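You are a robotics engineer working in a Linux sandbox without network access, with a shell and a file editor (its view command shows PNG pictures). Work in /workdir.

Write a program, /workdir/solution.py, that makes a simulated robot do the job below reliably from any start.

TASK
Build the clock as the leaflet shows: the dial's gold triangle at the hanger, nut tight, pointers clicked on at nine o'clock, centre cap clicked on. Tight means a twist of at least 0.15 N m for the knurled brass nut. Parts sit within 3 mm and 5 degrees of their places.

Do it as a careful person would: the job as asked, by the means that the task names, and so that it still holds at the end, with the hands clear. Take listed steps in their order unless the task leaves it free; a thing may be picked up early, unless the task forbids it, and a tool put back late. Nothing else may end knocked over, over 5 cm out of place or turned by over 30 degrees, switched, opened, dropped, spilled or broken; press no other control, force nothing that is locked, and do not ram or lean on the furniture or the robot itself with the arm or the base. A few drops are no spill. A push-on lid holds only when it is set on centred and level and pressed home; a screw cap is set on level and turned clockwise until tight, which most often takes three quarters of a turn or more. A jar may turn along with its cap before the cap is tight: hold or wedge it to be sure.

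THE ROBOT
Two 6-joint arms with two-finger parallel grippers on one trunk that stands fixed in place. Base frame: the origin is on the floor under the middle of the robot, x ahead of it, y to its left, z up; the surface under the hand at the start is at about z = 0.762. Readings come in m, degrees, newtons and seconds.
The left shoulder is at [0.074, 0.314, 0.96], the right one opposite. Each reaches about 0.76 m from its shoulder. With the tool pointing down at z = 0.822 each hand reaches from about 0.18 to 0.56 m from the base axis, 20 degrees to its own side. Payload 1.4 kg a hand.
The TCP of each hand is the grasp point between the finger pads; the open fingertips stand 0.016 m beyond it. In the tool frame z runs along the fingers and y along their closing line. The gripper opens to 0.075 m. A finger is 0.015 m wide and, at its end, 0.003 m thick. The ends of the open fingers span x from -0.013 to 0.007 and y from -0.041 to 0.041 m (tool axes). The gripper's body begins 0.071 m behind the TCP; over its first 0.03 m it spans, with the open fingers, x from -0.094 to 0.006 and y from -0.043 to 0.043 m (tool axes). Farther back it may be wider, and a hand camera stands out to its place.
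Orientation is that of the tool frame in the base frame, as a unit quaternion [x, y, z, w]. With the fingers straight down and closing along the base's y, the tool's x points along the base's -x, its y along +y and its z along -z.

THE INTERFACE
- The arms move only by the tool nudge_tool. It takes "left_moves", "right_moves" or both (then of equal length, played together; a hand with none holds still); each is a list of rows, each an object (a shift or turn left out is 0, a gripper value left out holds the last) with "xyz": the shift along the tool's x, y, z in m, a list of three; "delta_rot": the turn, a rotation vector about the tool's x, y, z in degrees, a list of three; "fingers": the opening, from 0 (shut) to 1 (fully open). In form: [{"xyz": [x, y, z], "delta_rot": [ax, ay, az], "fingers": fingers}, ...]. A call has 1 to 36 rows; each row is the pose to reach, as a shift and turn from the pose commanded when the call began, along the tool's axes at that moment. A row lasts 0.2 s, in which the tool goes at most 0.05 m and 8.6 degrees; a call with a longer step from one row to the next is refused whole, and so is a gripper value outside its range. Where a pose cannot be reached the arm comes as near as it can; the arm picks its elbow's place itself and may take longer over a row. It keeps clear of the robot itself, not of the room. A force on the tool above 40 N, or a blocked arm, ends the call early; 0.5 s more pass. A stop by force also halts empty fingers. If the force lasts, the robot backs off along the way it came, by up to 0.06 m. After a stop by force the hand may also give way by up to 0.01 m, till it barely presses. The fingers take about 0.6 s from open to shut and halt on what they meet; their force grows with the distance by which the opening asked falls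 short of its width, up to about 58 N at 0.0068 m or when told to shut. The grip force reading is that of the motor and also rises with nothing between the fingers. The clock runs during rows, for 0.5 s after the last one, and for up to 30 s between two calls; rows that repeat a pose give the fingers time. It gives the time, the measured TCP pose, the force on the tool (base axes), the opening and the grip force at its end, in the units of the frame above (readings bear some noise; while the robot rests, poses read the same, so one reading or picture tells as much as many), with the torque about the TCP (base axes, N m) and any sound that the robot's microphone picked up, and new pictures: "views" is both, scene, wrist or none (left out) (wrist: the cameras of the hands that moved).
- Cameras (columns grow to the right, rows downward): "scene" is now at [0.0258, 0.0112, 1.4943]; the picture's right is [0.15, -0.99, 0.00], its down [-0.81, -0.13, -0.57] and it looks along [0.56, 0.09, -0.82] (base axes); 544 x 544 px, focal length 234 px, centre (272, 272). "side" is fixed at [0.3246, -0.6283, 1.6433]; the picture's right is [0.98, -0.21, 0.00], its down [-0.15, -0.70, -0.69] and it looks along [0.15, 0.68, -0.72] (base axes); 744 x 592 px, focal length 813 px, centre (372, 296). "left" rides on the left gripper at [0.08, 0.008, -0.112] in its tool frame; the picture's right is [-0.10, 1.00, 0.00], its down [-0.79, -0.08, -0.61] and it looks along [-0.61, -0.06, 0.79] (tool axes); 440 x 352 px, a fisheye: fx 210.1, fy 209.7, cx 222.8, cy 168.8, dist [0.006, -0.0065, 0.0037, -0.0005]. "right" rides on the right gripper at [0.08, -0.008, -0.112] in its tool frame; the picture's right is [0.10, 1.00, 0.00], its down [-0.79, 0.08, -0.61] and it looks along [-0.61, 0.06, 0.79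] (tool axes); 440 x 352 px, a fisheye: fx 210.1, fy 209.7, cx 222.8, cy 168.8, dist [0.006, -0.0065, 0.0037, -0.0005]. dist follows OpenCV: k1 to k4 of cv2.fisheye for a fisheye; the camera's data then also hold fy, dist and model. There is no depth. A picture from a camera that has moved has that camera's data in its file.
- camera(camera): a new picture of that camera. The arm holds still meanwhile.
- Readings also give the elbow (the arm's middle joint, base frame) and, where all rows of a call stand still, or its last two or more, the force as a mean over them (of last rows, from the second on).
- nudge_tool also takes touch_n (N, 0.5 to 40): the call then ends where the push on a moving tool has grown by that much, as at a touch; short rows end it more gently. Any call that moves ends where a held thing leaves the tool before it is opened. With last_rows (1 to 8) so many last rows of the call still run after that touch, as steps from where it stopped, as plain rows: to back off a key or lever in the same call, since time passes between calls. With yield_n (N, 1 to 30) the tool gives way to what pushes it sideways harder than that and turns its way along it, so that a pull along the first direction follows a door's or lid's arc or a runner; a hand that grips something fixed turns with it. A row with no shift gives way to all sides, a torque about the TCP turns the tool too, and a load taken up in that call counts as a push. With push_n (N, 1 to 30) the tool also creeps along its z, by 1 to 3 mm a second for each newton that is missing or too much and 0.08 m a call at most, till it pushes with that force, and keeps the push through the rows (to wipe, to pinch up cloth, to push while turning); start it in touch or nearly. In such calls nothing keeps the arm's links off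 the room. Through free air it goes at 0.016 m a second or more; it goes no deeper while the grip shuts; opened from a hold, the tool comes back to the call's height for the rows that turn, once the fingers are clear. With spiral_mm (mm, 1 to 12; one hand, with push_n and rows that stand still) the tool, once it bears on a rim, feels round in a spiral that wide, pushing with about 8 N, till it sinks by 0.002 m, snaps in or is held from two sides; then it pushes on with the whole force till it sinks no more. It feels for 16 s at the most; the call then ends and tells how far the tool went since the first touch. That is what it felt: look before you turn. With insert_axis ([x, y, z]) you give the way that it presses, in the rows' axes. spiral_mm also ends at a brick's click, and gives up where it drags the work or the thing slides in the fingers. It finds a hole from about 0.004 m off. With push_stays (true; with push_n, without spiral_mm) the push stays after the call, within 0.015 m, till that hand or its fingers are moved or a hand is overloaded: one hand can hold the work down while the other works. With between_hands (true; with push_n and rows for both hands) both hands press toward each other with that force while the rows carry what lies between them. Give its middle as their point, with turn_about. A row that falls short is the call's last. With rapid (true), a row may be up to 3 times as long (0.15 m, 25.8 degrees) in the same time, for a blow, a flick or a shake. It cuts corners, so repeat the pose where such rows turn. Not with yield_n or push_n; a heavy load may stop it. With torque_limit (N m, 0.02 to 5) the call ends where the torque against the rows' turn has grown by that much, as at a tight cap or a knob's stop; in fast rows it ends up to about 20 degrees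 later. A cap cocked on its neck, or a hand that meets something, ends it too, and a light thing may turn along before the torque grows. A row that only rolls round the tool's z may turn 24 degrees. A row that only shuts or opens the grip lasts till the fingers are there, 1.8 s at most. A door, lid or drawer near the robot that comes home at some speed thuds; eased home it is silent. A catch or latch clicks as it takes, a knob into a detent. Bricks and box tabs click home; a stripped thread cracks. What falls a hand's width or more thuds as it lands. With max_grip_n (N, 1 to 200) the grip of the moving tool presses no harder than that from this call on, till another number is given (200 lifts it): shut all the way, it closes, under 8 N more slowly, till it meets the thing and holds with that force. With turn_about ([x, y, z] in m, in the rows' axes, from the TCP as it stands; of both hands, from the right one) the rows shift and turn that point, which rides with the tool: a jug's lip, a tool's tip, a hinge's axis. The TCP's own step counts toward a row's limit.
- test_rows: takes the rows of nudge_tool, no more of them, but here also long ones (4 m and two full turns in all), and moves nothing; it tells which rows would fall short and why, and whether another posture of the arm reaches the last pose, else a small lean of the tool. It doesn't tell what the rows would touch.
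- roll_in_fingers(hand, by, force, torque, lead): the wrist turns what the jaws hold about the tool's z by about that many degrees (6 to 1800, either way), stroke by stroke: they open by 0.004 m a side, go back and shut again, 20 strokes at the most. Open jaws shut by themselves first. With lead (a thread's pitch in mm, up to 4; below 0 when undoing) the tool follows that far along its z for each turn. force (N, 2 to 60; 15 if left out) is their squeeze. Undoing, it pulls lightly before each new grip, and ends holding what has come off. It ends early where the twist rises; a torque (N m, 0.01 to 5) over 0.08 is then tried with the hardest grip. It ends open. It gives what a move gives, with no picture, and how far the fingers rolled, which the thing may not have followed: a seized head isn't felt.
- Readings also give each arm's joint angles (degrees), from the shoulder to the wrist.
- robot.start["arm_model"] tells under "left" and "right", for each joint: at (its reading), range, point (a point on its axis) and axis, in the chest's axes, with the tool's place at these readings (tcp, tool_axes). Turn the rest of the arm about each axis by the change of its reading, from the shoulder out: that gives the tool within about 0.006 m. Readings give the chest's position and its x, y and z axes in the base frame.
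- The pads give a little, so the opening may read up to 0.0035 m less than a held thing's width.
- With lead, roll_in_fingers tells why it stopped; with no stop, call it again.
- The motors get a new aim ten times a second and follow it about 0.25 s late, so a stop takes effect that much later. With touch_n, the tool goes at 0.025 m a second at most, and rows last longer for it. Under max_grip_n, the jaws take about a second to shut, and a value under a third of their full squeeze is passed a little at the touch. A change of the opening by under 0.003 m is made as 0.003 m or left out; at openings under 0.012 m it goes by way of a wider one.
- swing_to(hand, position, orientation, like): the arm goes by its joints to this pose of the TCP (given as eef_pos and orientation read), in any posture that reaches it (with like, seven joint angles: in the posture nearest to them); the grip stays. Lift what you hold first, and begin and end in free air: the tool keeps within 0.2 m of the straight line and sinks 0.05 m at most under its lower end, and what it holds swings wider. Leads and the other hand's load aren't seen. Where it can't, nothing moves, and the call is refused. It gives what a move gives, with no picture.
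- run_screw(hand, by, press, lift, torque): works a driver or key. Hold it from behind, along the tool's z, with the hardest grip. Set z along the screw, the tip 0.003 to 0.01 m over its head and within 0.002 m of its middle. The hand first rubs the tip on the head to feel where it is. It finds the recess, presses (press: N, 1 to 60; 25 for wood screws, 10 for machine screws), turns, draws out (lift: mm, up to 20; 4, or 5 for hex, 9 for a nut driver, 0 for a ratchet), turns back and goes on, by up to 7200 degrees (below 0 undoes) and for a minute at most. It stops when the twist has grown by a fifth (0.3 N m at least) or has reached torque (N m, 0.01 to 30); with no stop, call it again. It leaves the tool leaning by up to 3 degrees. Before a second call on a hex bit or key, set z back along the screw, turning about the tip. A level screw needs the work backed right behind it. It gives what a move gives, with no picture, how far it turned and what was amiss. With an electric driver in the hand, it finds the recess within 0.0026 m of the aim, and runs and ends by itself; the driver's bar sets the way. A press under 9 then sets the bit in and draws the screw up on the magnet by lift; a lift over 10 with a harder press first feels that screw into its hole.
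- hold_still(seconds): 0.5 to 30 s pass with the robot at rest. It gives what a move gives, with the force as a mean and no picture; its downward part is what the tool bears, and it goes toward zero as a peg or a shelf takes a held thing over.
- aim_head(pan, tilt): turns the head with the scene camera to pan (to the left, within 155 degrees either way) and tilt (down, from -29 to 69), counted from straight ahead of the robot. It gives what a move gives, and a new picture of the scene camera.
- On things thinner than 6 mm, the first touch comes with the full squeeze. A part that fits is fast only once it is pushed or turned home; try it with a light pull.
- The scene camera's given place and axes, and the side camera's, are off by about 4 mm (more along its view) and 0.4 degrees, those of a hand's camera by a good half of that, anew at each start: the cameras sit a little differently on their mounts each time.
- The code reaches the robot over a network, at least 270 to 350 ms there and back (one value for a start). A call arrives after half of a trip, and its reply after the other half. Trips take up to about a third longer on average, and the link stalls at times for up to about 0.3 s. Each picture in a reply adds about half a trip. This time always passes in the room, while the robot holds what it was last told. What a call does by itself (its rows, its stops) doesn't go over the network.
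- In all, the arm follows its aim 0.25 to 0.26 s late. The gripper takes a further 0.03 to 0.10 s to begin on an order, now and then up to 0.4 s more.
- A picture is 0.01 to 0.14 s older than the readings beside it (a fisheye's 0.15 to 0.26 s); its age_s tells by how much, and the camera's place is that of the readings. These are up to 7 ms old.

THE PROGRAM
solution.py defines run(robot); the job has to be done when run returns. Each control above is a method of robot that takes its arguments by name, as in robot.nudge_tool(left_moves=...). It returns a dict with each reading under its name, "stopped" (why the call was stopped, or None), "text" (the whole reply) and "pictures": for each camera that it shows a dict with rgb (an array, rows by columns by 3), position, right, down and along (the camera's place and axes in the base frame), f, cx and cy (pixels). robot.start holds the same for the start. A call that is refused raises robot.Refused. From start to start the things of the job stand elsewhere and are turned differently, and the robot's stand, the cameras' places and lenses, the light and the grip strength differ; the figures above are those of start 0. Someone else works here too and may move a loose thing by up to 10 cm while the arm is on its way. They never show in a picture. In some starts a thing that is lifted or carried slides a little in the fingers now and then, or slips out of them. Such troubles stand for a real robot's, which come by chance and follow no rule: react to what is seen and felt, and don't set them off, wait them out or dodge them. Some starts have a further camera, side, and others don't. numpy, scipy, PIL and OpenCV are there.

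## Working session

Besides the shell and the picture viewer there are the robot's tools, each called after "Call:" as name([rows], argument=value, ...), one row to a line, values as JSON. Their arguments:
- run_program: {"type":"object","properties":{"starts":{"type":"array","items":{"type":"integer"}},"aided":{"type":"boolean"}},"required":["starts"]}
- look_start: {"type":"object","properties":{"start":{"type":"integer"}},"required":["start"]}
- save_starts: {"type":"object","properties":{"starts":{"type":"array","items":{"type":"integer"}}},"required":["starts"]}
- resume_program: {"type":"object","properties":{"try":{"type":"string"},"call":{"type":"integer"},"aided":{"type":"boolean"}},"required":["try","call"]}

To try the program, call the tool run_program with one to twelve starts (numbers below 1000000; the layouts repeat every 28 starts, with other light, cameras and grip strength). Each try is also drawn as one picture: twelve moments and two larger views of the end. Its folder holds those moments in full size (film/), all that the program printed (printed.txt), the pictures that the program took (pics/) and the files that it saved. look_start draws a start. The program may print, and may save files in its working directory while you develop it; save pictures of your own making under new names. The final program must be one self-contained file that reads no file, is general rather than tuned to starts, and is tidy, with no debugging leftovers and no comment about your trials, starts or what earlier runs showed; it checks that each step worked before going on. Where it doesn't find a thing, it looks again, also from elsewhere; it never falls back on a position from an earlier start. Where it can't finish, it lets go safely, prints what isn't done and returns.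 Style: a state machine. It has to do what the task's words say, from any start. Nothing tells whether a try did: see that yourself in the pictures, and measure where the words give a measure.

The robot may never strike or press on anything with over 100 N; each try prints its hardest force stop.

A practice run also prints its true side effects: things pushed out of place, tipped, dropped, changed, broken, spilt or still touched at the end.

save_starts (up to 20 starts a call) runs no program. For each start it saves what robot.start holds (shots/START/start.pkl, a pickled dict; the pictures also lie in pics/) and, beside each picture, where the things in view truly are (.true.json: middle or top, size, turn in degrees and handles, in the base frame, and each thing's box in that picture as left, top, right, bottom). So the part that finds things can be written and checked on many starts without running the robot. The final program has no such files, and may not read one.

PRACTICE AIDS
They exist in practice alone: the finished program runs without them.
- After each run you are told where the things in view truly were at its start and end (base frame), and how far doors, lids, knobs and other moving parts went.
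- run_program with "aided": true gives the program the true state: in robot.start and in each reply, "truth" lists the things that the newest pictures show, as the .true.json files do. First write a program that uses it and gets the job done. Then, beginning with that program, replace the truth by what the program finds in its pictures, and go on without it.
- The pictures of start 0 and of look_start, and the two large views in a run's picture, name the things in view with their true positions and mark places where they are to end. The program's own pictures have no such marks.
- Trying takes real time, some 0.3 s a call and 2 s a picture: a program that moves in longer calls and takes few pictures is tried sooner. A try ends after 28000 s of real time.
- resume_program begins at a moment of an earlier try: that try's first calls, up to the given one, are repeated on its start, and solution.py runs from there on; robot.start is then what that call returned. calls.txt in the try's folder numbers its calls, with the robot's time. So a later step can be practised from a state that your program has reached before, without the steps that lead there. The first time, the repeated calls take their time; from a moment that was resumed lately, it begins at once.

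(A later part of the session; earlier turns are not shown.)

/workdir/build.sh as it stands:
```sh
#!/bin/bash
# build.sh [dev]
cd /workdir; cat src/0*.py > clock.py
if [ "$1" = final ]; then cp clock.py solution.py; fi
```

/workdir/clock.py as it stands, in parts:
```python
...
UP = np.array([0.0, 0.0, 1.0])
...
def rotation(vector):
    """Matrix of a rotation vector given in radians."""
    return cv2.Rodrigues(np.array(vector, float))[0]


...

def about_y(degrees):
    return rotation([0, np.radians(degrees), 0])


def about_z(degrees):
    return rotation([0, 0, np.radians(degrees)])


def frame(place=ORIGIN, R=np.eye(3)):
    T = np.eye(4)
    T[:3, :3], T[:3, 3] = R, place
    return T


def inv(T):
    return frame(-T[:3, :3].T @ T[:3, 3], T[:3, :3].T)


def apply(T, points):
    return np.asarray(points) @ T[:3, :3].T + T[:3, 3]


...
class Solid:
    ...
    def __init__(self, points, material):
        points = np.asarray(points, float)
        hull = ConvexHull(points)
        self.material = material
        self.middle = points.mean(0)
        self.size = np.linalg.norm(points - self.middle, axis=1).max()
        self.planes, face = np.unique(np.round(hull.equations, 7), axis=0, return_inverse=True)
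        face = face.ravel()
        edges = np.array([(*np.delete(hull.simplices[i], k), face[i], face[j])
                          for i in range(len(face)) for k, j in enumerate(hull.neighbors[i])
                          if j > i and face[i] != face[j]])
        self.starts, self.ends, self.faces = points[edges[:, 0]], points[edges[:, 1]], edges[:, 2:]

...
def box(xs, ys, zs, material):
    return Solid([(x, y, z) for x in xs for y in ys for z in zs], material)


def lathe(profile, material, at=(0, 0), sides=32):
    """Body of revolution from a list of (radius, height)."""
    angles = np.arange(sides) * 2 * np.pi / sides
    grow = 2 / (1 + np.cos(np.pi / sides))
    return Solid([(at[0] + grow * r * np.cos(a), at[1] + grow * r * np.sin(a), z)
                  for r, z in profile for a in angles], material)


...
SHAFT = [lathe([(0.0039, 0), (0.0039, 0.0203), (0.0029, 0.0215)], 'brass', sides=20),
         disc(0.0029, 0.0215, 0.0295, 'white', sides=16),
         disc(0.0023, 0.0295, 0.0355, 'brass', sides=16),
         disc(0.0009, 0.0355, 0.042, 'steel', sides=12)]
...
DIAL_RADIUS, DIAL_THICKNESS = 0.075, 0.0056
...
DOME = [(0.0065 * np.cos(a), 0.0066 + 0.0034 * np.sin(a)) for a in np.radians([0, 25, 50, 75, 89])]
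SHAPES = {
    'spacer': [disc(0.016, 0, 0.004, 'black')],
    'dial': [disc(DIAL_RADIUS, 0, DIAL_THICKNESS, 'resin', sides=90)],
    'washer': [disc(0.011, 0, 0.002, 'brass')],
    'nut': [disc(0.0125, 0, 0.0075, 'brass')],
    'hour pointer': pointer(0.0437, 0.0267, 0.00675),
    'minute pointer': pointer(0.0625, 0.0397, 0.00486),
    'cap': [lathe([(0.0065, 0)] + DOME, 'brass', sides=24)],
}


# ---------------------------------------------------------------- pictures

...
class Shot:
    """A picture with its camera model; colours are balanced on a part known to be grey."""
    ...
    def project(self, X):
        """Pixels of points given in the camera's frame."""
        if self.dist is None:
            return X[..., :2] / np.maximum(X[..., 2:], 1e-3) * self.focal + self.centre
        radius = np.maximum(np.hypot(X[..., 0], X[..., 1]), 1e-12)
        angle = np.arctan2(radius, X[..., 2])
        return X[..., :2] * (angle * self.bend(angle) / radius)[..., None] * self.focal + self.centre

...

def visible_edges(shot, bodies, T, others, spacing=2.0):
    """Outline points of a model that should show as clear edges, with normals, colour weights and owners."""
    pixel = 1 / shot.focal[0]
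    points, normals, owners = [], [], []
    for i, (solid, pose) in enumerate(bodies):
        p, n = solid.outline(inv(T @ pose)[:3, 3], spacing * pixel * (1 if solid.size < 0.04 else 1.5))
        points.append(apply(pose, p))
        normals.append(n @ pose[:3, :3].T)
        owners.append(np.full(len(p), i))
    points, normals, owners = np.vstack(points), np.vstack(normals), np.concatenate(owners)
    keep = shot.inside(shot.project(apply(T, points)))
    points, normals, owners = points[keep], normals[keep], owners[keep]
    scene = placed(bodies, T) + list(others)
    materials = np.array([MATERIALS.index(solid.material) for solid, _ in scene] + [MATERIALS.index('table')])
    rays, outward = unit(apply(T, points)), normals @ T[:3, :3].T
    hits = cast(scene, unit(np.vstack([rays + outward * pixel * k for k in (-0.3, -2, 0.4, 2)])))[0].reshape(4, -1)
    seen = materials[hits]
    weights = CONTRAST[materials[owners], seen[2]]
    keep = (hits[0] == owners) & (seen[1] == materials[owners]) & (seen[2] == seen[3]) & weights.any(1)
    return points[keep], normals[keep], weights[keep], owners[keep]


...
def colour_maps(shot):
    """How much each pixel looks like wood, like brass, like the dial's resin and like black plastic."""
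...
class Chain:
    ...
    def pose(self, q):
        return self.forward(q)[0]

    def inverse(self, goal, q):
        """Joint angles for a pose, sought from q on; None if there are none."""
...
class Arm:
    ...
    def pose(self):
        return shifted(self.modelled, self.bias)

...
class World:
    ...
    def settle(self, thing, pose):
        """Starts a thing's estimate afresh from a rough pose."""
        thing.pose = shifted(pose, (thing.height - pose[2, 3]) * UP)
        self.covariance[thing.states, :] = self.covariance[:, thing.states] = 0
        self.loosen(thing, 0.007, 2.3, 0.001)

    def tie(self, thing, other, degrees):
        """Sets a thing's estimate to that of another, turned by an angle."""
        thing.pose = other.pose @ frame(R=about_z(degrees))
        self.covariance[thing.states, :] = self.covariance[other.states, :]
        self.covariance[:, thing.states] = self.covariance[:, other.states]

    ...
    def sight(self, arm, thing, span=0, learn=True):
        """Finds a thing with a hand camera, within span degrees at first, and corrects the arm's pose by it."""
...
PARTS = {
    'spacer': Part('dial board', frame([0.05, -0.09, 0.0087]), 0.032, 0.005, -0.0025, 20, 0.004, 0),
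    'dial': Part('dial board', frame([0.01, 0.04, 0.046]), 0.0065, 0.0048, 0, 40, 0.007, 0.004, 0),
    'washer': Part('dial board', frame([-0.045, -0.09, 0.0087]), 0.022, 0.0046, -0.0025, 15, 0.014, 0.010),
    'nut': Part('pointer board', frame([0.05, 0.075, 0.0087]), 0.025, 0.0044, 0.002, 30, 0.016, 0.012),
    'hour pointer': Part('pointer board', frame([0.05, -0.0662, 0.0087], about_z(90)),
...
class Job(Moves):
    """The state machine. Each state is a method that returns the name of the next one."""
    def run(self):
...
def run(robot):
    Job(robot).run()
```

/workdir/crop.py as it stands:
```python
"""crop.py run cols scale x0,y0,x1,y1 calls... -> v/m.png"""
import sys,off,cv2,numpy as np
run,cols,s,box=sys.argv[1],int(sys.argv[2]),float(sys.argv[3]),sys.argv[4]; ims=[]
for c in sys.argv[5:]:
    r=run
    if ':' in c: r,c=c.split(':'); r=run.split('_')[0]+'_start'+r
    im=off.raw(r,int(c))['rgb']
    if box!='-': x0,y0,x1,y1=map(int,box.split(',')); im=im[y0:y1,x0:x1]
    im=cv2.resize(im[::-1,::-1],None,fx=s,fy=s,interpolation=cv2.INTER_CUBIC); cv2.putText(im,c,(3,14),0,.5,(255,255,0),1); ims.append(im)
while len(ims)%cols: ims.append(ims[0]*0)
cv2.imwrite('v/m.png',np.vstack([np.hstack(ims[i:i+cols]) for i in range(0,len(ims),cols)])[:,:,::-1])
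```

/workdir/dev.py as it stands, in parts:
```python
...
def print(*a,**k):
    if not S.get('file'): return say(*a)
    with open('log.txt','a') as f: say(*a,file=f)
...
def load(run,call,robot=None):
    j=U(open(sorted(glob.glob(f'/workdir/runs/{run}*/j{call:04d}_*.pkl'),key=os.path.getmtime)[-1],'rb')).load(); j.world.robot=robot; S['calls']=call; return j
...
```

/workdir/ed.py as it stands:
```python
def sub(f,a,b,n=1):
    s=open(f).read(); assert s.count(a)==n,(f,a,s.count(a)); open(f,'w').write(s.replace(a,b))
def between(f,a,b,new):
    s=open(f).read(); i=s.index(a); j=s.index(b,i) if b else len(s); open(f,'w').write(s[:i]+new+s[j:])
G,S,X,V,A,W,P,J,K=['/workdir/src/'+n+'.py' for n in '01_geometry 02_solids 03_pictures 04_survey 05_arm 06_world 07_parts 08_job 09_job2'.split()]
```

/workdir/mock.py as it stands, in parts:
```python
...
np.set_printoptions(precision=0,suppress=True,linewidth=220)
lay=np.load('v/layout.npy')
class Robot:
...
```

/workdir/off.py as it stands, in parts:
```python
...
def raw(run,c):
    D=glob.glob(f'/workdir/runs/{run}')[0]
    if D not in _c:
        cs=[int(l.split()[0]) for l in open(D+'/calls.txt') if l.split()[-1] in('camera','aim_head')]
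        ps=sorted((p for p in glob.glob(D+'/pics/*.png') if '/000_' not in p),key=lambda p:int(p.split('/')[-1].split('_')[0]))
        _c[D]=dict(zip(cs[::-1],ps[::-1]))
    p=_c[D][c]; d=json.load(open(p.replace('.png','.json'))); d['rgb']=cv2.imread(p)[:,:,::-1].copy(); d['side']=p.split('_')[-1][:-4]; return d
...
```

```bash
cd /workdir; cat off.py; python3 - <<'EOF'
import re
L=[l.split() for l in open('/workdir/runs/040_start118/calls.txt')]
print([ (l[0],l[1],l[3]) for l in L if l[3] in('swing_to','aim_head')])
EOF
ls runs/040_start118/pics | grep png | sort -n | awk -F_ '$1>900 && $1<1014' | tr '\n' ' '
```

```text
"""offline access to run pictures"""
import sys,json,glob,re,pickle,cv2,numpy as np
sys.path.insert(0,'/workdir')
np.set_printoptions(precision=1,suppress=True,linewidth=200)
_c={}
def raw(run,c):
    D=glob.glob(f'/workdir/runs/{run}')[0]
    if D not in _c:
        cs=[int(l.split()[0]) for l in open(D+'/calls.txt') if l.split()[-1] in('camera','aim_head')]
        ps=sorted((p for p in glob.glob(D+'/pics/*.png') if '/000_' not in p),key=lambda p:int(p.split('/')[-1].split('_')[0]))
        _c[D]=dict(zip(cs[::-1],ps[::-1]))
    p=_c[D][c]; d=json.load(open(p.replace('.png','.json'))); d['rgb']=cv2.imread(p)[:,:,::-1].copy(); d['side']=p.split('_')[-1][:-4]; return d
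def states(run):
    return sorted((int(re.search(r'/j(\d+)_',p)[1]),p.split('/')[-1][6:-4]) for p in glob.glob(f'/workdir/runs/{run}/j*.pkl'))
def sights(run):
    out=[];st=''
    for l in open(f'/workdir/runs/{run}/log.txt'):
        if l.startswith('=='): st=l.split()[1]
        m=re.match(r'\s+(sight|measure) (\d+) (\w+) +(\w+)',l)
        if m: out.append((st,m[1],int(m[2]),m[3],m[4]))
    return out
def draw(shot,fit,name,C,s=2):
    im=cv2.resize(shot.rgb,None,fx=s,fy=s,interpolation=cv2.INTER_CUBIC).clip(0,255).astype(np.uint8)
    for u,g in zip(shot.project(C.apply(fit.pose,fit.points)),fit.found): cv2.circle(im,tuple(np.round((u+.5)*s-.5).astype(int)),1,(0,255,0) if g else (255,0,0),-1)
    cv2.imwrite(name,im[:,:,::-1])
[('1', '1.3', 'aim_head'), ('2', '3.9', 'swing_to'), ('7', '15.9', 'swing_to'), ('276', '391.1', 'swing_to'), ('278', '397.5', 'aim_head'), ('366', '510.4', 'swing_to'), ('909', '1363.9', 'swing_to'), ('911', '1369.8', 'aim_head'), ('919', '1383.8', 'swing_to'), ('946', '1431.1', 'aim_head'), ('974', '1483.5', 'aim_head'), ('1008', '1544.4', 'aim_head'), ('1036', '1596.3', 'aim_head')]
901_right.png 903_right.png 905_right.png 907_right.png 910_right.png 912_right.png 914_right.png 916_right.png 918_right.png 920_right.png 922_right.png 924_right.png 926_right.png 928_right.png 930_right.png 931_right.png 943_right.png 946_right.png 948_right.png 950_right.png 952_right.png 954_right.png 956_right.png 958_right.png 960_right.png 962_right.png 964_right.png 973_scene.png 975_right.png 976_right.png 978_right.png 979_right.png 983_left.png 984_left.png 987_right.png 988_right.png 990_right.png 991_right.png 993_right.png 994_right.png 996_right.png 997_right.png 999_right.png 1000_right.png 1002_right.png 1003_right.png 1008_scene.png 1010_right.png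 1011_right.png 1013_right.png 
```

```bash
cd /workdir; sed -n 895,945p runs/040_start118/calls.txt | awk '{printf "%s:%s ", $1, substr($4,1,3)}'; echo; python3 crop.py 040_start118 3 1.0 - 914 917 922 926 929 932 935 938 941 2>&1 | tail -1
```

```text
895:cam 896:nud 897:cam 898:nud 899:cam 900:nud 901:cam 902:nud 903:cam 904:nud 905:nud 906:nud 907:nud 908:nud 909:swi 910:nud 911:aim 912:nud 913:cam 914:cam 915:nud 916:cam 917:cam 918:nud 919:swi 920:nud 921:cam 922:cam 923:nud 924:nud 925:cam 926:cam 927:nud 928:cam 929:cam 930:nud 931:cam 932:cam 933:nud 934:cam 935:cam 936:nud 937:cam 938:cam 939:nud 940:cam 941:cam 942:nud 943:nud 944:nud 945:nud 
```

View /workdir/v/m.png

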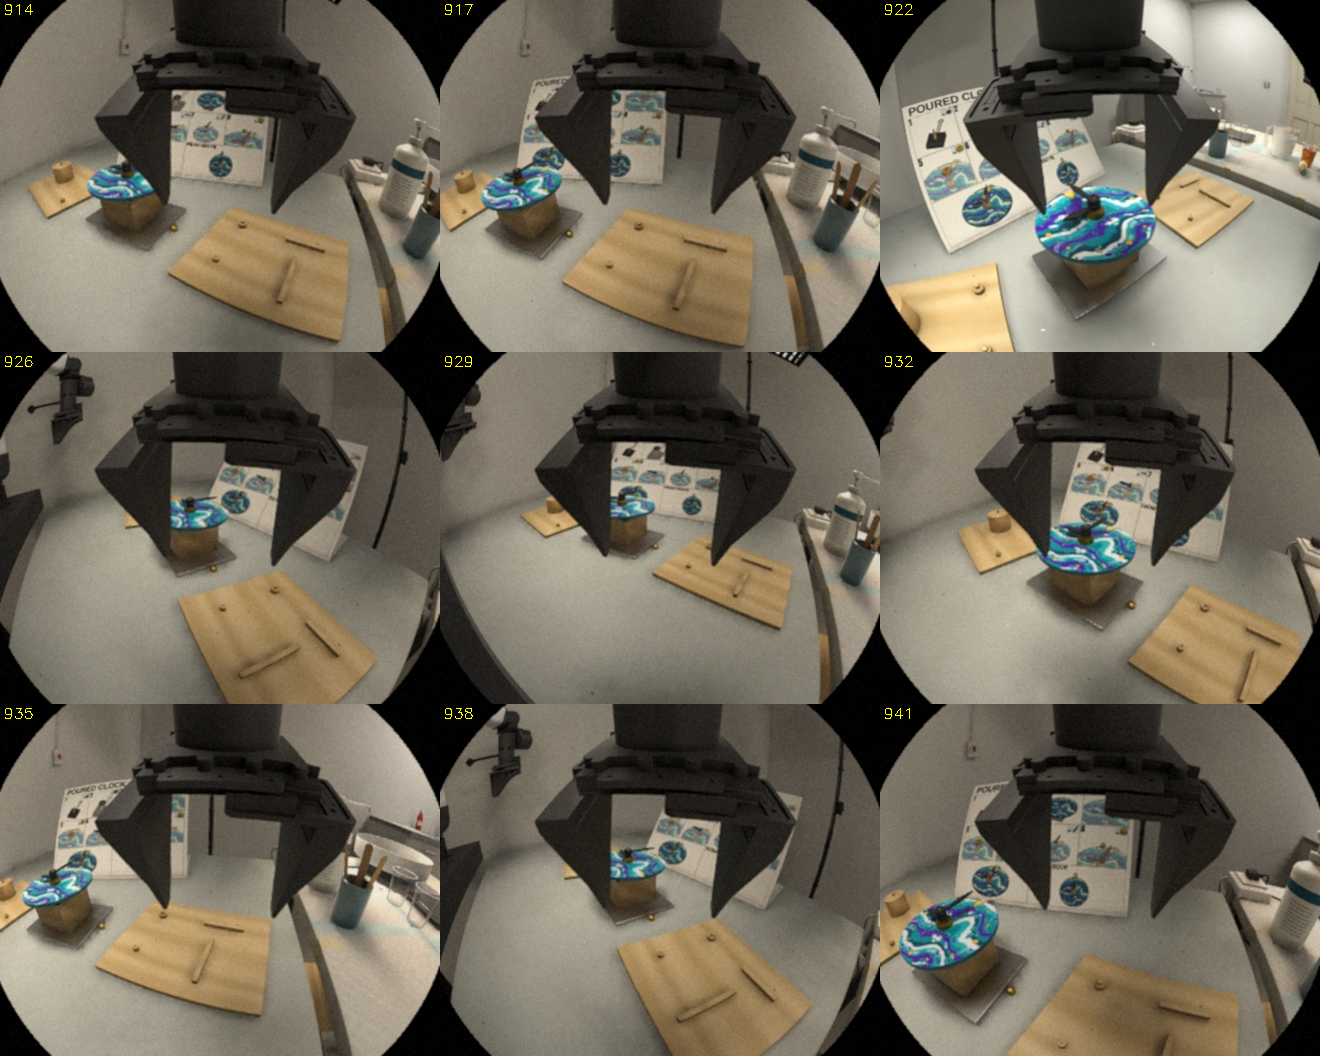

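```bash
cd /workdir; python3 - <<'EOF'
L=[l.split() for l in open('/workdir/runs/040_start123/calls.txt')]
print([ (l[0],l[1],l[3]) for l in L if l[3] in('swing_to','aim_head')])
print(' '.join(l[0]+':'+l[3][:3] for l in L[740:]))
EOF
```

```text
[('1', '1.4', 'aim_head'), ('2', '3.9', 'swing_to'), ('7', '16.4', 'swing_to'), ('710', '1161.9', 'swing_to'), ('712', '1167.9', 'aim_head'), ('723', '1189.4', 'swing_to'), ('764', '1277.4', 'aim_head'), ('787', '1336.0', 'aim_head'), ('837', '1452.6', 'aim_head'), ('898', '1598.7', 'aim_head')]
741:cam 742:cam 743:nud 744:cam 745:cam 746:nud 747:cam 748:cam 749:nud 750:nud 751:cam 752:nud 753:cam 754:nud 755:cam 756:nud 757:cam 758:nud 759:nud 760:nud 761:nud 762:nud 763:nud 764:aim 765:nud 766:cam 767:cam 768:nud 769:nud 770:cam 771:cam 772:nud 773:nud 774:cam 775:nud 776:cam 777:nud 778:cam 779:nud 780:cam 781:nud 782:nud 783:nud 784:nud 785:nud 786:nud 787:aim 788:nud 789:cam 790:cam 791:nud 792:nud 793:cam 794:cam 795:nud 796:nud 797:cam 798:cam 799:nud 800:nud 801:cam 802:cam 803:nud 804:cam 805:cam 806:nud 807:cam 808:cam 809:nud 810:nud 811:cam 812:cam 813:nud 814:cam 815:cam 816:nud 817:nud 818:cam 819:cam 820:nud 821:cam 822:cam 823:nud 824:nud 825:cam 826:cam 827:nud 828:cam 829:cam 830:nud 831:cam 832:cam 833:nud 834:nud 835:nud 836:nud 837:aim 838:nud 839:cam 840:cam 841:nud 842:nud 843:cam 844:cam 845:nud 846:nud 847:cam 848:cam 849:nud 850:nud 851:cam 852:cam 853:nud 854:cam 855:cam 856:nud 857:nud 858:cam 859:cam 860:nud 861:cam 862:cam 863:nud 864:nud 865:cam 866:cam 867:nud 868:cam 869:cam 870:nud 871:nud 872:cam 873:cam 874:nud 875:cam 876:cam 877:nud 878:cam 879:cam 880:nud 881:cam 882:cam 883:nud 884:nud 885:cam 886:nud 887:cam 888:nud 889:cam 890:nud 891:cam 892:nud 893:nud 894:nud 895:nud 896:nud 897:nud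 898:aim 899:nud 900:cam 901:cam 902:nud 903:cam 904:cam 905:nud 906:cam 907:nud 908:cam 909:nud 910:cam 911:nud 912:cam 913:nud 914:cam 915:nud 916:cam 917:nud 918:cam 919:nud 920:cam 921:nud 922:cam 923:nud 924:cam 925:nud 926:cam 927:nud 928:cam 929:nud 930:cam 931:nud 932:cam 933:nud 934:cam 935:nud 936:cam 937:nud 938:cam 939:nud 940:cam 941:nud 942:cam 943:nud 944:cam 945:nud 946:cam 947:nud 948:cam 949:nud 950:cam 951:nud 952:cam 953:nud 954:cam 955:nud 956:cam 957:nud 958:cam 959:nud 960:cam 961:nud 962:cam 963:nud 964:nud 965:nud 966:nud 967:nud
```

```bash
cd /workdir; python3 crop.py 040_start123 3 1.0 - 714 717 742 751 757 767 780 872 962 2>&1 | tail -1
```

```text
(no output)
```

View /workdir/v/m.png

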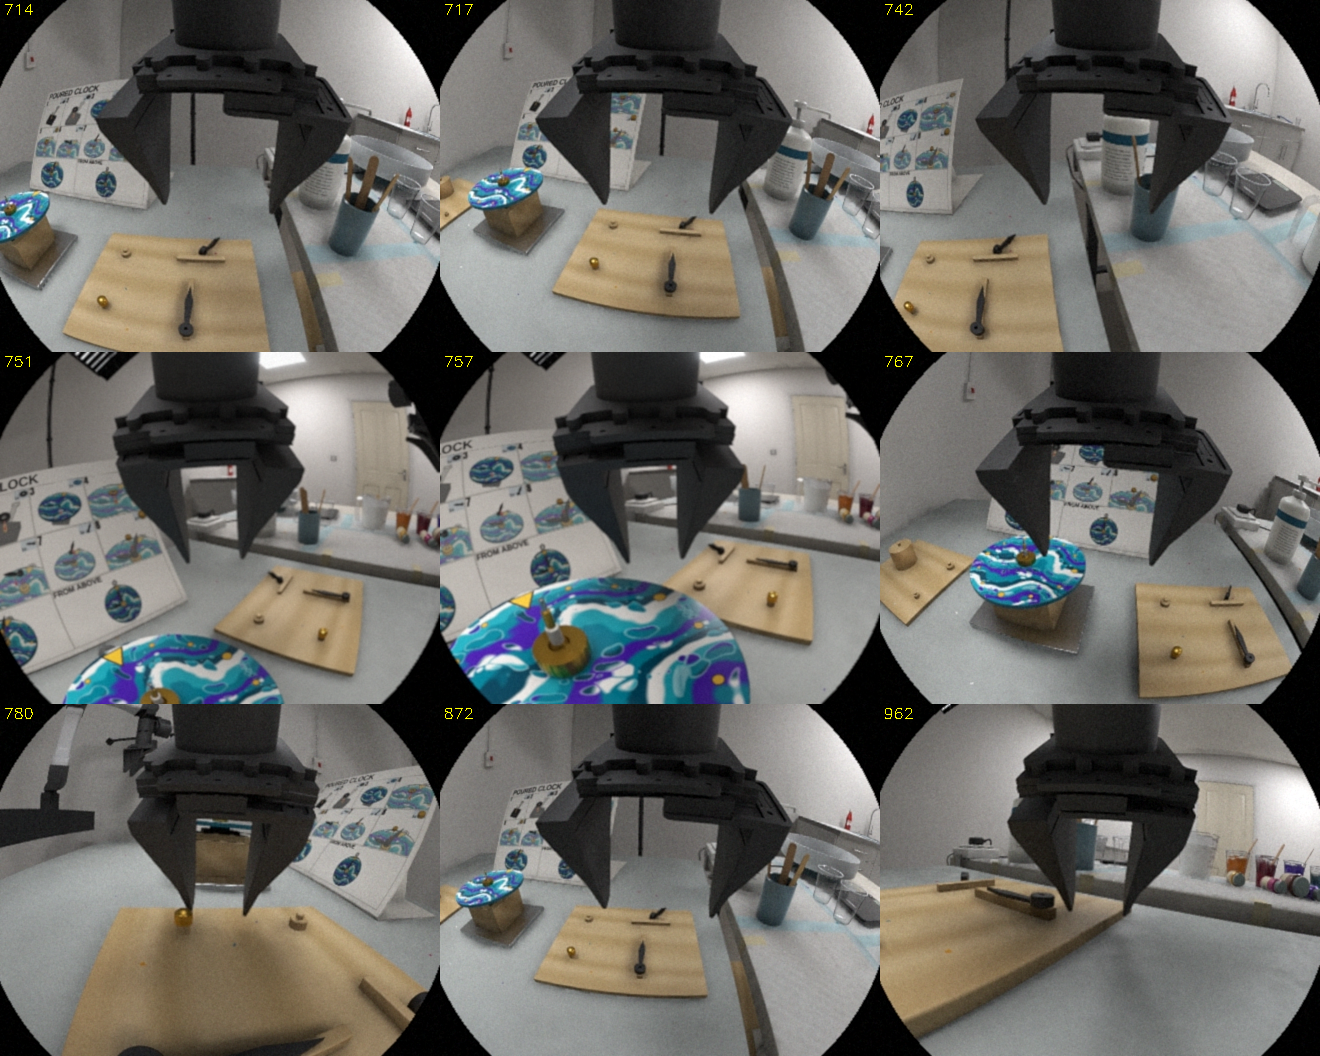

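```bash
cd /workdir; python3 - <<'EOF'
import off,cv2,numpy as np
ims=[]
for c,(cx,cy) in ((714,(207,248)),(742,(122,247)),(751,(280,228)),(757,(278,203)),(767,(348,246)),(872,(215,213))):
    im=off.raw('040_start123',c)['rgb'][::-1,::-1]
    im=cv2.resize(im[cy-25:cy+25,cx-35:cx+35],None,fx=6,fy=6,interpolation=cv2.INTER_CUBIC); cv2.putText(im,str(c),(3,14),0,.5,(255,255,0),1); ims.append(im)
cv2.imwrite('v/m.png',np.vstack([np.hstack(ims[:3]),np.hstack(ims[3:])])[:,:,::-1])
EOF
cat shots/11/pics/000_scene.true.json | python3 -c "
import json,sys
for t in json.load(sys.stdin): print({k:v for k,v in t.items() if k!='box'})" | cut -c1-260 | head -14
```

```text
Traceback (most recent call last):
  File "<string>", line 3, in <module>
    for t in json.load(sys.stdin): print({k:v for k,v in t.items() if k!='box'})
                                                         ^^^^^^^
AttributeError: 'str' object has no attribute 'items'
```

View /workdir/v/m.png

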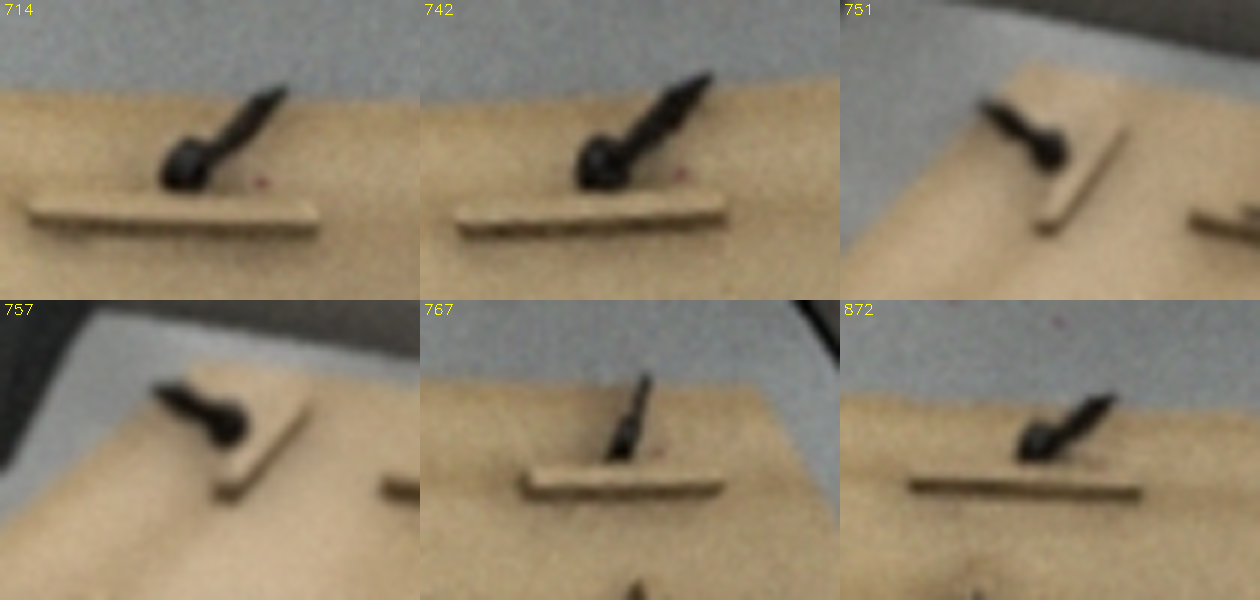

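```bash
cd /workdir
for r in 031_start20 036_start20 037_start104 036_start1 036_start8 036_start27; do echo "--- $r"; grep -n -E "left the tool|DROPPED|FOUND|spot|^== (search|recover)|      T " runs/$r/log.txt | awk '/left the tool|DROPPED/{p=1} p' | head -9 | cut -c1-200; done; cat t40.py
```

```text
--- 031_start20
583:   STOP 932 stopped in row 11 (left hand): the held thing left the tool; the commanded pose is now the measured one
584:   + 932 stopped in row 11 (left hand) the held thing left the tool; the commanded pose is now the measured one
610:      T ed brass nut [530.  10. 833.] yaw -106.0 tilt 0 [0.829, 0.837]
632:      T hour pointer [ 573. -297.  790.] yaw -91.0 tilt 0 [0.786, 0.793]
634:   STOP 992 stopped in row 10 (right hand): the held thing left the tool; the commanded pose is now the measured one
636:   + 992 stopped in row 10 (right hand) the held thing left the tool; the commanded pose is now the measured one
637:hour pointer: stopped in row 10 (right hand): the held thing left the tool; the commanded pose is now the measured one
638:== recover_hour call 992 pics 397 t 1403.5 real 2841
653:== recover_hour call 1005 pics 402 t 1426.1 real 2862
--- 036_start20
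235:   STOP 329 stopped in row 9 (right hand): the held thing left the tool; the commanded pose is now the measured one
236:   + 329 stopped in row 9 (right hand) the held thing left the tool; the commanded pose is now the measured one
237:nut: stopped in row 9 (right hand): the held thing left the tool; the commanded pose is now the measured one
238:== recover_nut call 329 pics 144 t 432.0 real 726
240:== search_nut call 336 pics 145 t 447.3 real 739
242:   spot 339 [ 563.6 -172.1  772.7] 3 1 1.00 [ 567.5 -172.   757.2] -7 d0.9 | 0.33 [523.4   9.7 834.9] -0 d2.0 | 0.09 [ 557.4 -267.4  748.3] -0 d5.8 |
243:      T ed brass nut [ 575. -173.  761.] yaw -90.0 tilt 0 [0.757, 0.765]
245:   spot 342 [ 567.5 -172.   757.2] 1 1 1.00 [ 568.9 -170.8  757.4] -10 d1.9 |
246:      T ed brass nut [ 575. -173.  761.] yaw -90.0 tilt 0 [0.757, 0.765]
--- 037_start104
690:   STOP 996 stopped in row 6 (right hand): the held thing left the tool; the commanded pose is now the measured one
691:   + 996 stopped in row 6 (right hand) the held thing left the tool; the commanded pose is now the measured one
692:minute pointer: stopped in row 6 (right hand): the held thing left the tool; the commanded pose is now the measured one
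693:== recover_minute call 996 pics 341 t 1605.8 real 3353
695:== search_minute call 1003 pics 342 t 1619.3 real 3364
697:   spot 1006 [ 452.1 -272.1  842.3] 31 2 0.95 [ 455.3 -272.7  757.5] 13 d4.5 | 0.67 [516.3  14.  849.4] -136 d6.0 | 0.57 [518.2  15.6 849.4] 145 d4.9 | 0.53 [514.   10.7 849.4] 117 d8.4 |
698:      T nute pointer [ 488. -269.  760.] yaw -77.0 tilt 0 [0.757, 0.764]
700:   spot 1009 [ 455.3 -272.7  757.5] 2 1 0.95 [ 455.  -273.3  757.5] 13 d0.7 | 0.00 [516.3  14.  849.4] -136 d0.0 |
701:      T nute pointer [ 488. -269.  760.] yaw -77.0 tilt 0 [0.757, 0.764]
--- 036_start1
654:   DROPPED at [ 496.3 -198.5  896.3]
656:== recover_cap call 891 pics 321 t 1370.8 real 2906
658:== search_cap call 896 pics 322 t 1380.6 real 2916
660:   spot 899 [ 496.5 -199.5  896.3] 5 1 0.80 [ 498.6 -197.   748.4] -0 d3.5 | 0.40 [ 473.  -339.6  748.4] 0 d6.2 | 0.38 [ 481.9 -232.5  748.3] -0 d1.3 | 0.31 [ 482.3 -228.4  756.8] 4 d7.9 |
661:      T s centre cap [ 504. -190.  754.] yaw -82.0 tilt 0 [0.749, 0.759]
663:   spot 902 [ 498.6 -197.   748.4] 1 1 0.79 [ 497.7 -197.1  748.4] -0 d0.9 |
664:      T s centre cap [ 504. -190.  754.] yaw -82.0 tilt 0 [0.749, 0.759]
665:   FOUND cap [ 497.7 -197.1  748.4] hd -0 on pointer board astray True
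674:      T s centre cap [ 504. -190.  754.] yaw -82.0 tilt 0 [0.749, 0.759]
--- 036_start8
148:   DROPPED at [496.4 239.9 897.8]
150:== recover_washer call 198 pics 80 t 309.9 real 480
152:== search_washer call 203 pics 81 t 319.7 real 489
154:   spot 206 [496.3 239.  897.9] 4 1 1.00 [493.6 240.6 748.4] 5 d1.3 | 0.36 [484.1 268.7 748.3] 1 d3.4 | 0.17 [479.7 261.2 756.8] -6 d8.3 | 0.00 [534.6 106.  832.3] 1 d6.3 |
155:      T brass washer [488. 251. 750.] yaw -96.0 tilt 0 [0.749, 0.751]
157:   spot 209 [493.6 240.6 748.4] 1 1 0.83 [496.2 241.2 748.6] 6 d2.8 |
158:      T brass washer [488. 251. 750.] yaw -96.0 tilt 0 [0.749, 0.751]
159:   FOUND washer [496.2 241.2 748.6] hd 6 on dial board astray True
168:      T brass washer [488. 251. 750.] yaw -96.0 tilt 0 [0.749, 0.751]
--- 036_start27
567:   DROPPED at [ 491.3 -172.7  894.4]
569:== recover_minute call 799 pics 282 t 1311.8 real 2764
571:== search_minute call 804 pics 283 t 1322.1 real 2774
573:   spot 807 [ 491.2 -172.   894.3] 61 2 0.83 [535.7  51.4 849.3] 65 d3.6 | 0.69 [529.4  46.  848.6] 88 d7.5 | 0.64 [533.4  49.8 849.1] 60 d3.7 | 0.58 [ 466.  -268.1  757.1] 21 d6.1 |
574:      T nute pointer [ 515. -155.  752.] yaw -73.0 tilt 0 [0.749, 0.756]
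577:   spot 811 [535.7  51.4 849.3] 2 0 0.59 [526.6  46.8 848.5] 89 d2.9 | 0.33 [542.3  51.7 849.6] 61 d6.6 |
578:      T nute pointer [ 515. -155.  752.] yaw -73.0 tilt 0 [0.749, 0.756]
580:   spot 815 [ 523.  -206.   748.5] 91 9 1.00 [ 493.2 -174.9  748.5] 15 d5.0 | 1.00 [ 493.2 -174.9  748.6] 15 d2.6 | 1.00 [ 493.2 -175.   748.6] 15 d3.5 | 1.00 [ 493.2 -175.   748.5] 15 d6.5 |
581:      T nute pointer [ 515. -155.  752.] yaw -73.0 tilt 0 [0.749, 0.756]
import off,dev,pickle,sys
from clock import *
from builtins import print
def qat(run,c):
    d=off.raw(run,c); side=d['side']; st=pickle.load(open('/workdir/shots/0/start.pkl','rb')); ch=Chain(st,side)
    nominal=inv(frame(st[side+'_eef_pos'],Rotation.from_quat(st[side+'_orientation']).as_matrix()))@Shot(st['pictures'][side]).pose
    T=Shot(d).pose@inv(nominal); x,y,_=T[:3,3]-ch.points[0]
    return ch.inverse(T,np.array([-np.degrees(np.arctan2(y,x)),40,90,0,90,0])),T,ch
if __name__=='__main__':
    np.set_printoptions(precision=2)
    for c in (799,801,803,805,807,809,811,813,815,821,831,841,853):
        q,T,ch=qat('037_start103',c); print(c,q,T[:3,3]*1e3)
    print(ch.low,ch.high)
```

```bash
cd /workdir; cat > e_tmp.py <<'EOF'
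from ed import *
sub(G,'''def about_y(degrees):''','''def about_x(degrees):
    return rotation([np.radians(degrees), 0, 0])


def about_y(degrees):''')
sub(S,'''        self.material = material
''','''        self.points, self.material = points, material
''')
sub(S,'''    'cap': [lathe([(0.0065, 0)] + DOME, 'brass', sides=24)],
}
''','''    'cap': [lathe([(0.0065, 0)] + DOME, 'brass', sides=24)],
}
THICKNESS = {name: solids[0].points[:, 2].max() for name, solids in SHAPES.items()}
TRIANGLE = box((0.053, 0.074), (-0.011, 0.011), (0, DIAL_THICKNESS), 'brass')
''')
sub(X,'''def visible_edges(''','''def corners(bodies):
    return np.vstack([apply(T, solid.points) for solid, T in bodies])


def silhouette(shot, bodies, window):
    """The pixels of a window (rows, columns) that bodies in the camera's frame cover."""
    rows, columns = window
    mask = np.zeros(shot.rgb[window].shape[:2], np.uint8)
    for solid, T in bodies:
        if apply(T, solid.middle)[2] > 0:
            pixels = shot.project(apply(T, solid.points)) - (columns.start, rows.start)
            cv2.fillConvexPoly(mask, cv2.convexHull(np.round(8 * pixels).astype(np.int32)), 1, shift=3)
    return mask


def visible_edges(''')
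EOF
python3 e_tmp.py; ./build.sh
cat > lost.py <<'EOF'
"""offline harness: job state for a picture of a run"""
import off,dev,pickle,sys,re
import clock as C
from clock import *
from builtins import print
lay=np.load('v/layout.npy')
class Rob:
    def __init__(s,n): s.start=pickle.load(open(f'/workdir/shots/{n%28}/start.pkl','rb'))
def mk(run,c,missing,done):
    n=int(run.split('start')[1]); j=Job(Rob(n)); w=j.world; l=lay[n%28]; d=off.raw(run,c); a=w.left if d['side']=='left' else w.right
    for k,(x,y,t) in {'clock':(.53,l[1],0),'dial board':(l[2],l[1]+l[3],l[4]),'pointer board':(l[5],l[1]+l[6],l[7])}.items(): w.settle(w.things[k],frame([x,y,0],about_z(t)))
    w.tie(w.hanger,w.clock,0)
    for k in done:
        del w.things[PARTS[k].board].parts[k]; w.clock.parts[k]=frame(PARTS[k].seat*UP,about_z(PARTS[k].angle or 0)); j.todo.remove(k)
        if k=='dial': w.clock.solids=SHAFT
    del w.things[PARTS[missing].board].parts[missing]; j.todo=[missing]
    T=Shot(d).pose@inv(a.camera); x,y,_=T[:3,3]-a.chain.points[0]
    a.q=a.command=a.chain.inverse(T,np.array([-np.degrees(np.arctan2(y,x)),40,90,0,90,0])); a.opening=.075
    shot=Shot(d); a.shoot=lambda:shot; dev.S['draw']=False; dev.print=lambda *a,**k:0
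    return j,a,shot
ORDER=list(PARTS)
def case(run,c,missing,mark):
    j,a,shot=mk(run,c,missing,ORDER[:ORDER.index(missing)])
    j.world.sight(a,j.world.things[mark],span=9); j.world.sight(a,j.world.things[mark],span=3)
    return j,a,shot
if __name__=='__main__':
    ims=[]
    for args in (('040_start118',932,'cap','clock'),('040_start118',941,'cap','pointer board'),('040_start123',714,'hour pointer','pointer board'),('040_start123',767,'hour pointer','clock'),('036_start27',815,'minute pointer','pointer board'),('036_start8',206,'washer','dial board')):
        j,a,shot=case(*args); m=colour_maps(shot)[SHAPES[j.name][0].material]
        ims.append(np.hstack([shot.rgb.clip(0,255),np.repeat(m[...,None]*255,3,2)]).astype(np.uint8)[::-1,::-1])
    cv2.imwrite('v/m.png',np.vstack([np.hstack(ims[i:i+2]) for i in (0,2,4)])[:,:,::-1])
EOF
python3 lost.py
```

```text
Traceback (most recent call last):
  File "/workdir/lost.py", line 29, in <module>
    j,a,shot=case(*args); m=colour_maps(shot)[SHAPES[j.name][0].material]
             ~~~~^^^^^^^
  File "/workdir/lost.py", line 24, in case
    j.world.sight(a,j.world.things[mark],span=9); j.world.sight(a,j.world.things[mark],span=3)
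    ~~~~~~~~~~~~~^^^^^^^^^^^^^^^^^^^^^^^^^^^^^^^
  File "/workdir/dev.py", line 19, in <lambda>
    setattr(cls,name,lambda self,*a,**k:f(old,self,*a,**k))
                                        ~^^^^^^^^^^^^^^^^^
  File "/workdir/dev.py", line 57, in _
    print('      dial %.1f'%heading(inv(w.hanger.pose)@w.clock.pose),'tri %.1f %.2f'%triangle_angle(shot,fit.pose@thing.parts['dial']),'dots',(fit.owners<0).sum()//2,(fit.found&(fit.owners<0)).sum()//2,'| T',*['%s %s %s %s'%(k,S['truth'][n][1].get('yaw'),S['truth'][n][1].get('tilt'),np.array(S['truth'][n][1]['centre'])*1e3) for k,n in(('d','poured clock dial'),('n','knurled brass nut'),('w','brass washer'),('m','clock movement')) if S.get('truth',{}).get(n,(0,))[0]==S['calls']])
                                                                                                                                                                                                                                   ~^^^^^^^^^
KeyError: 'truth'
```

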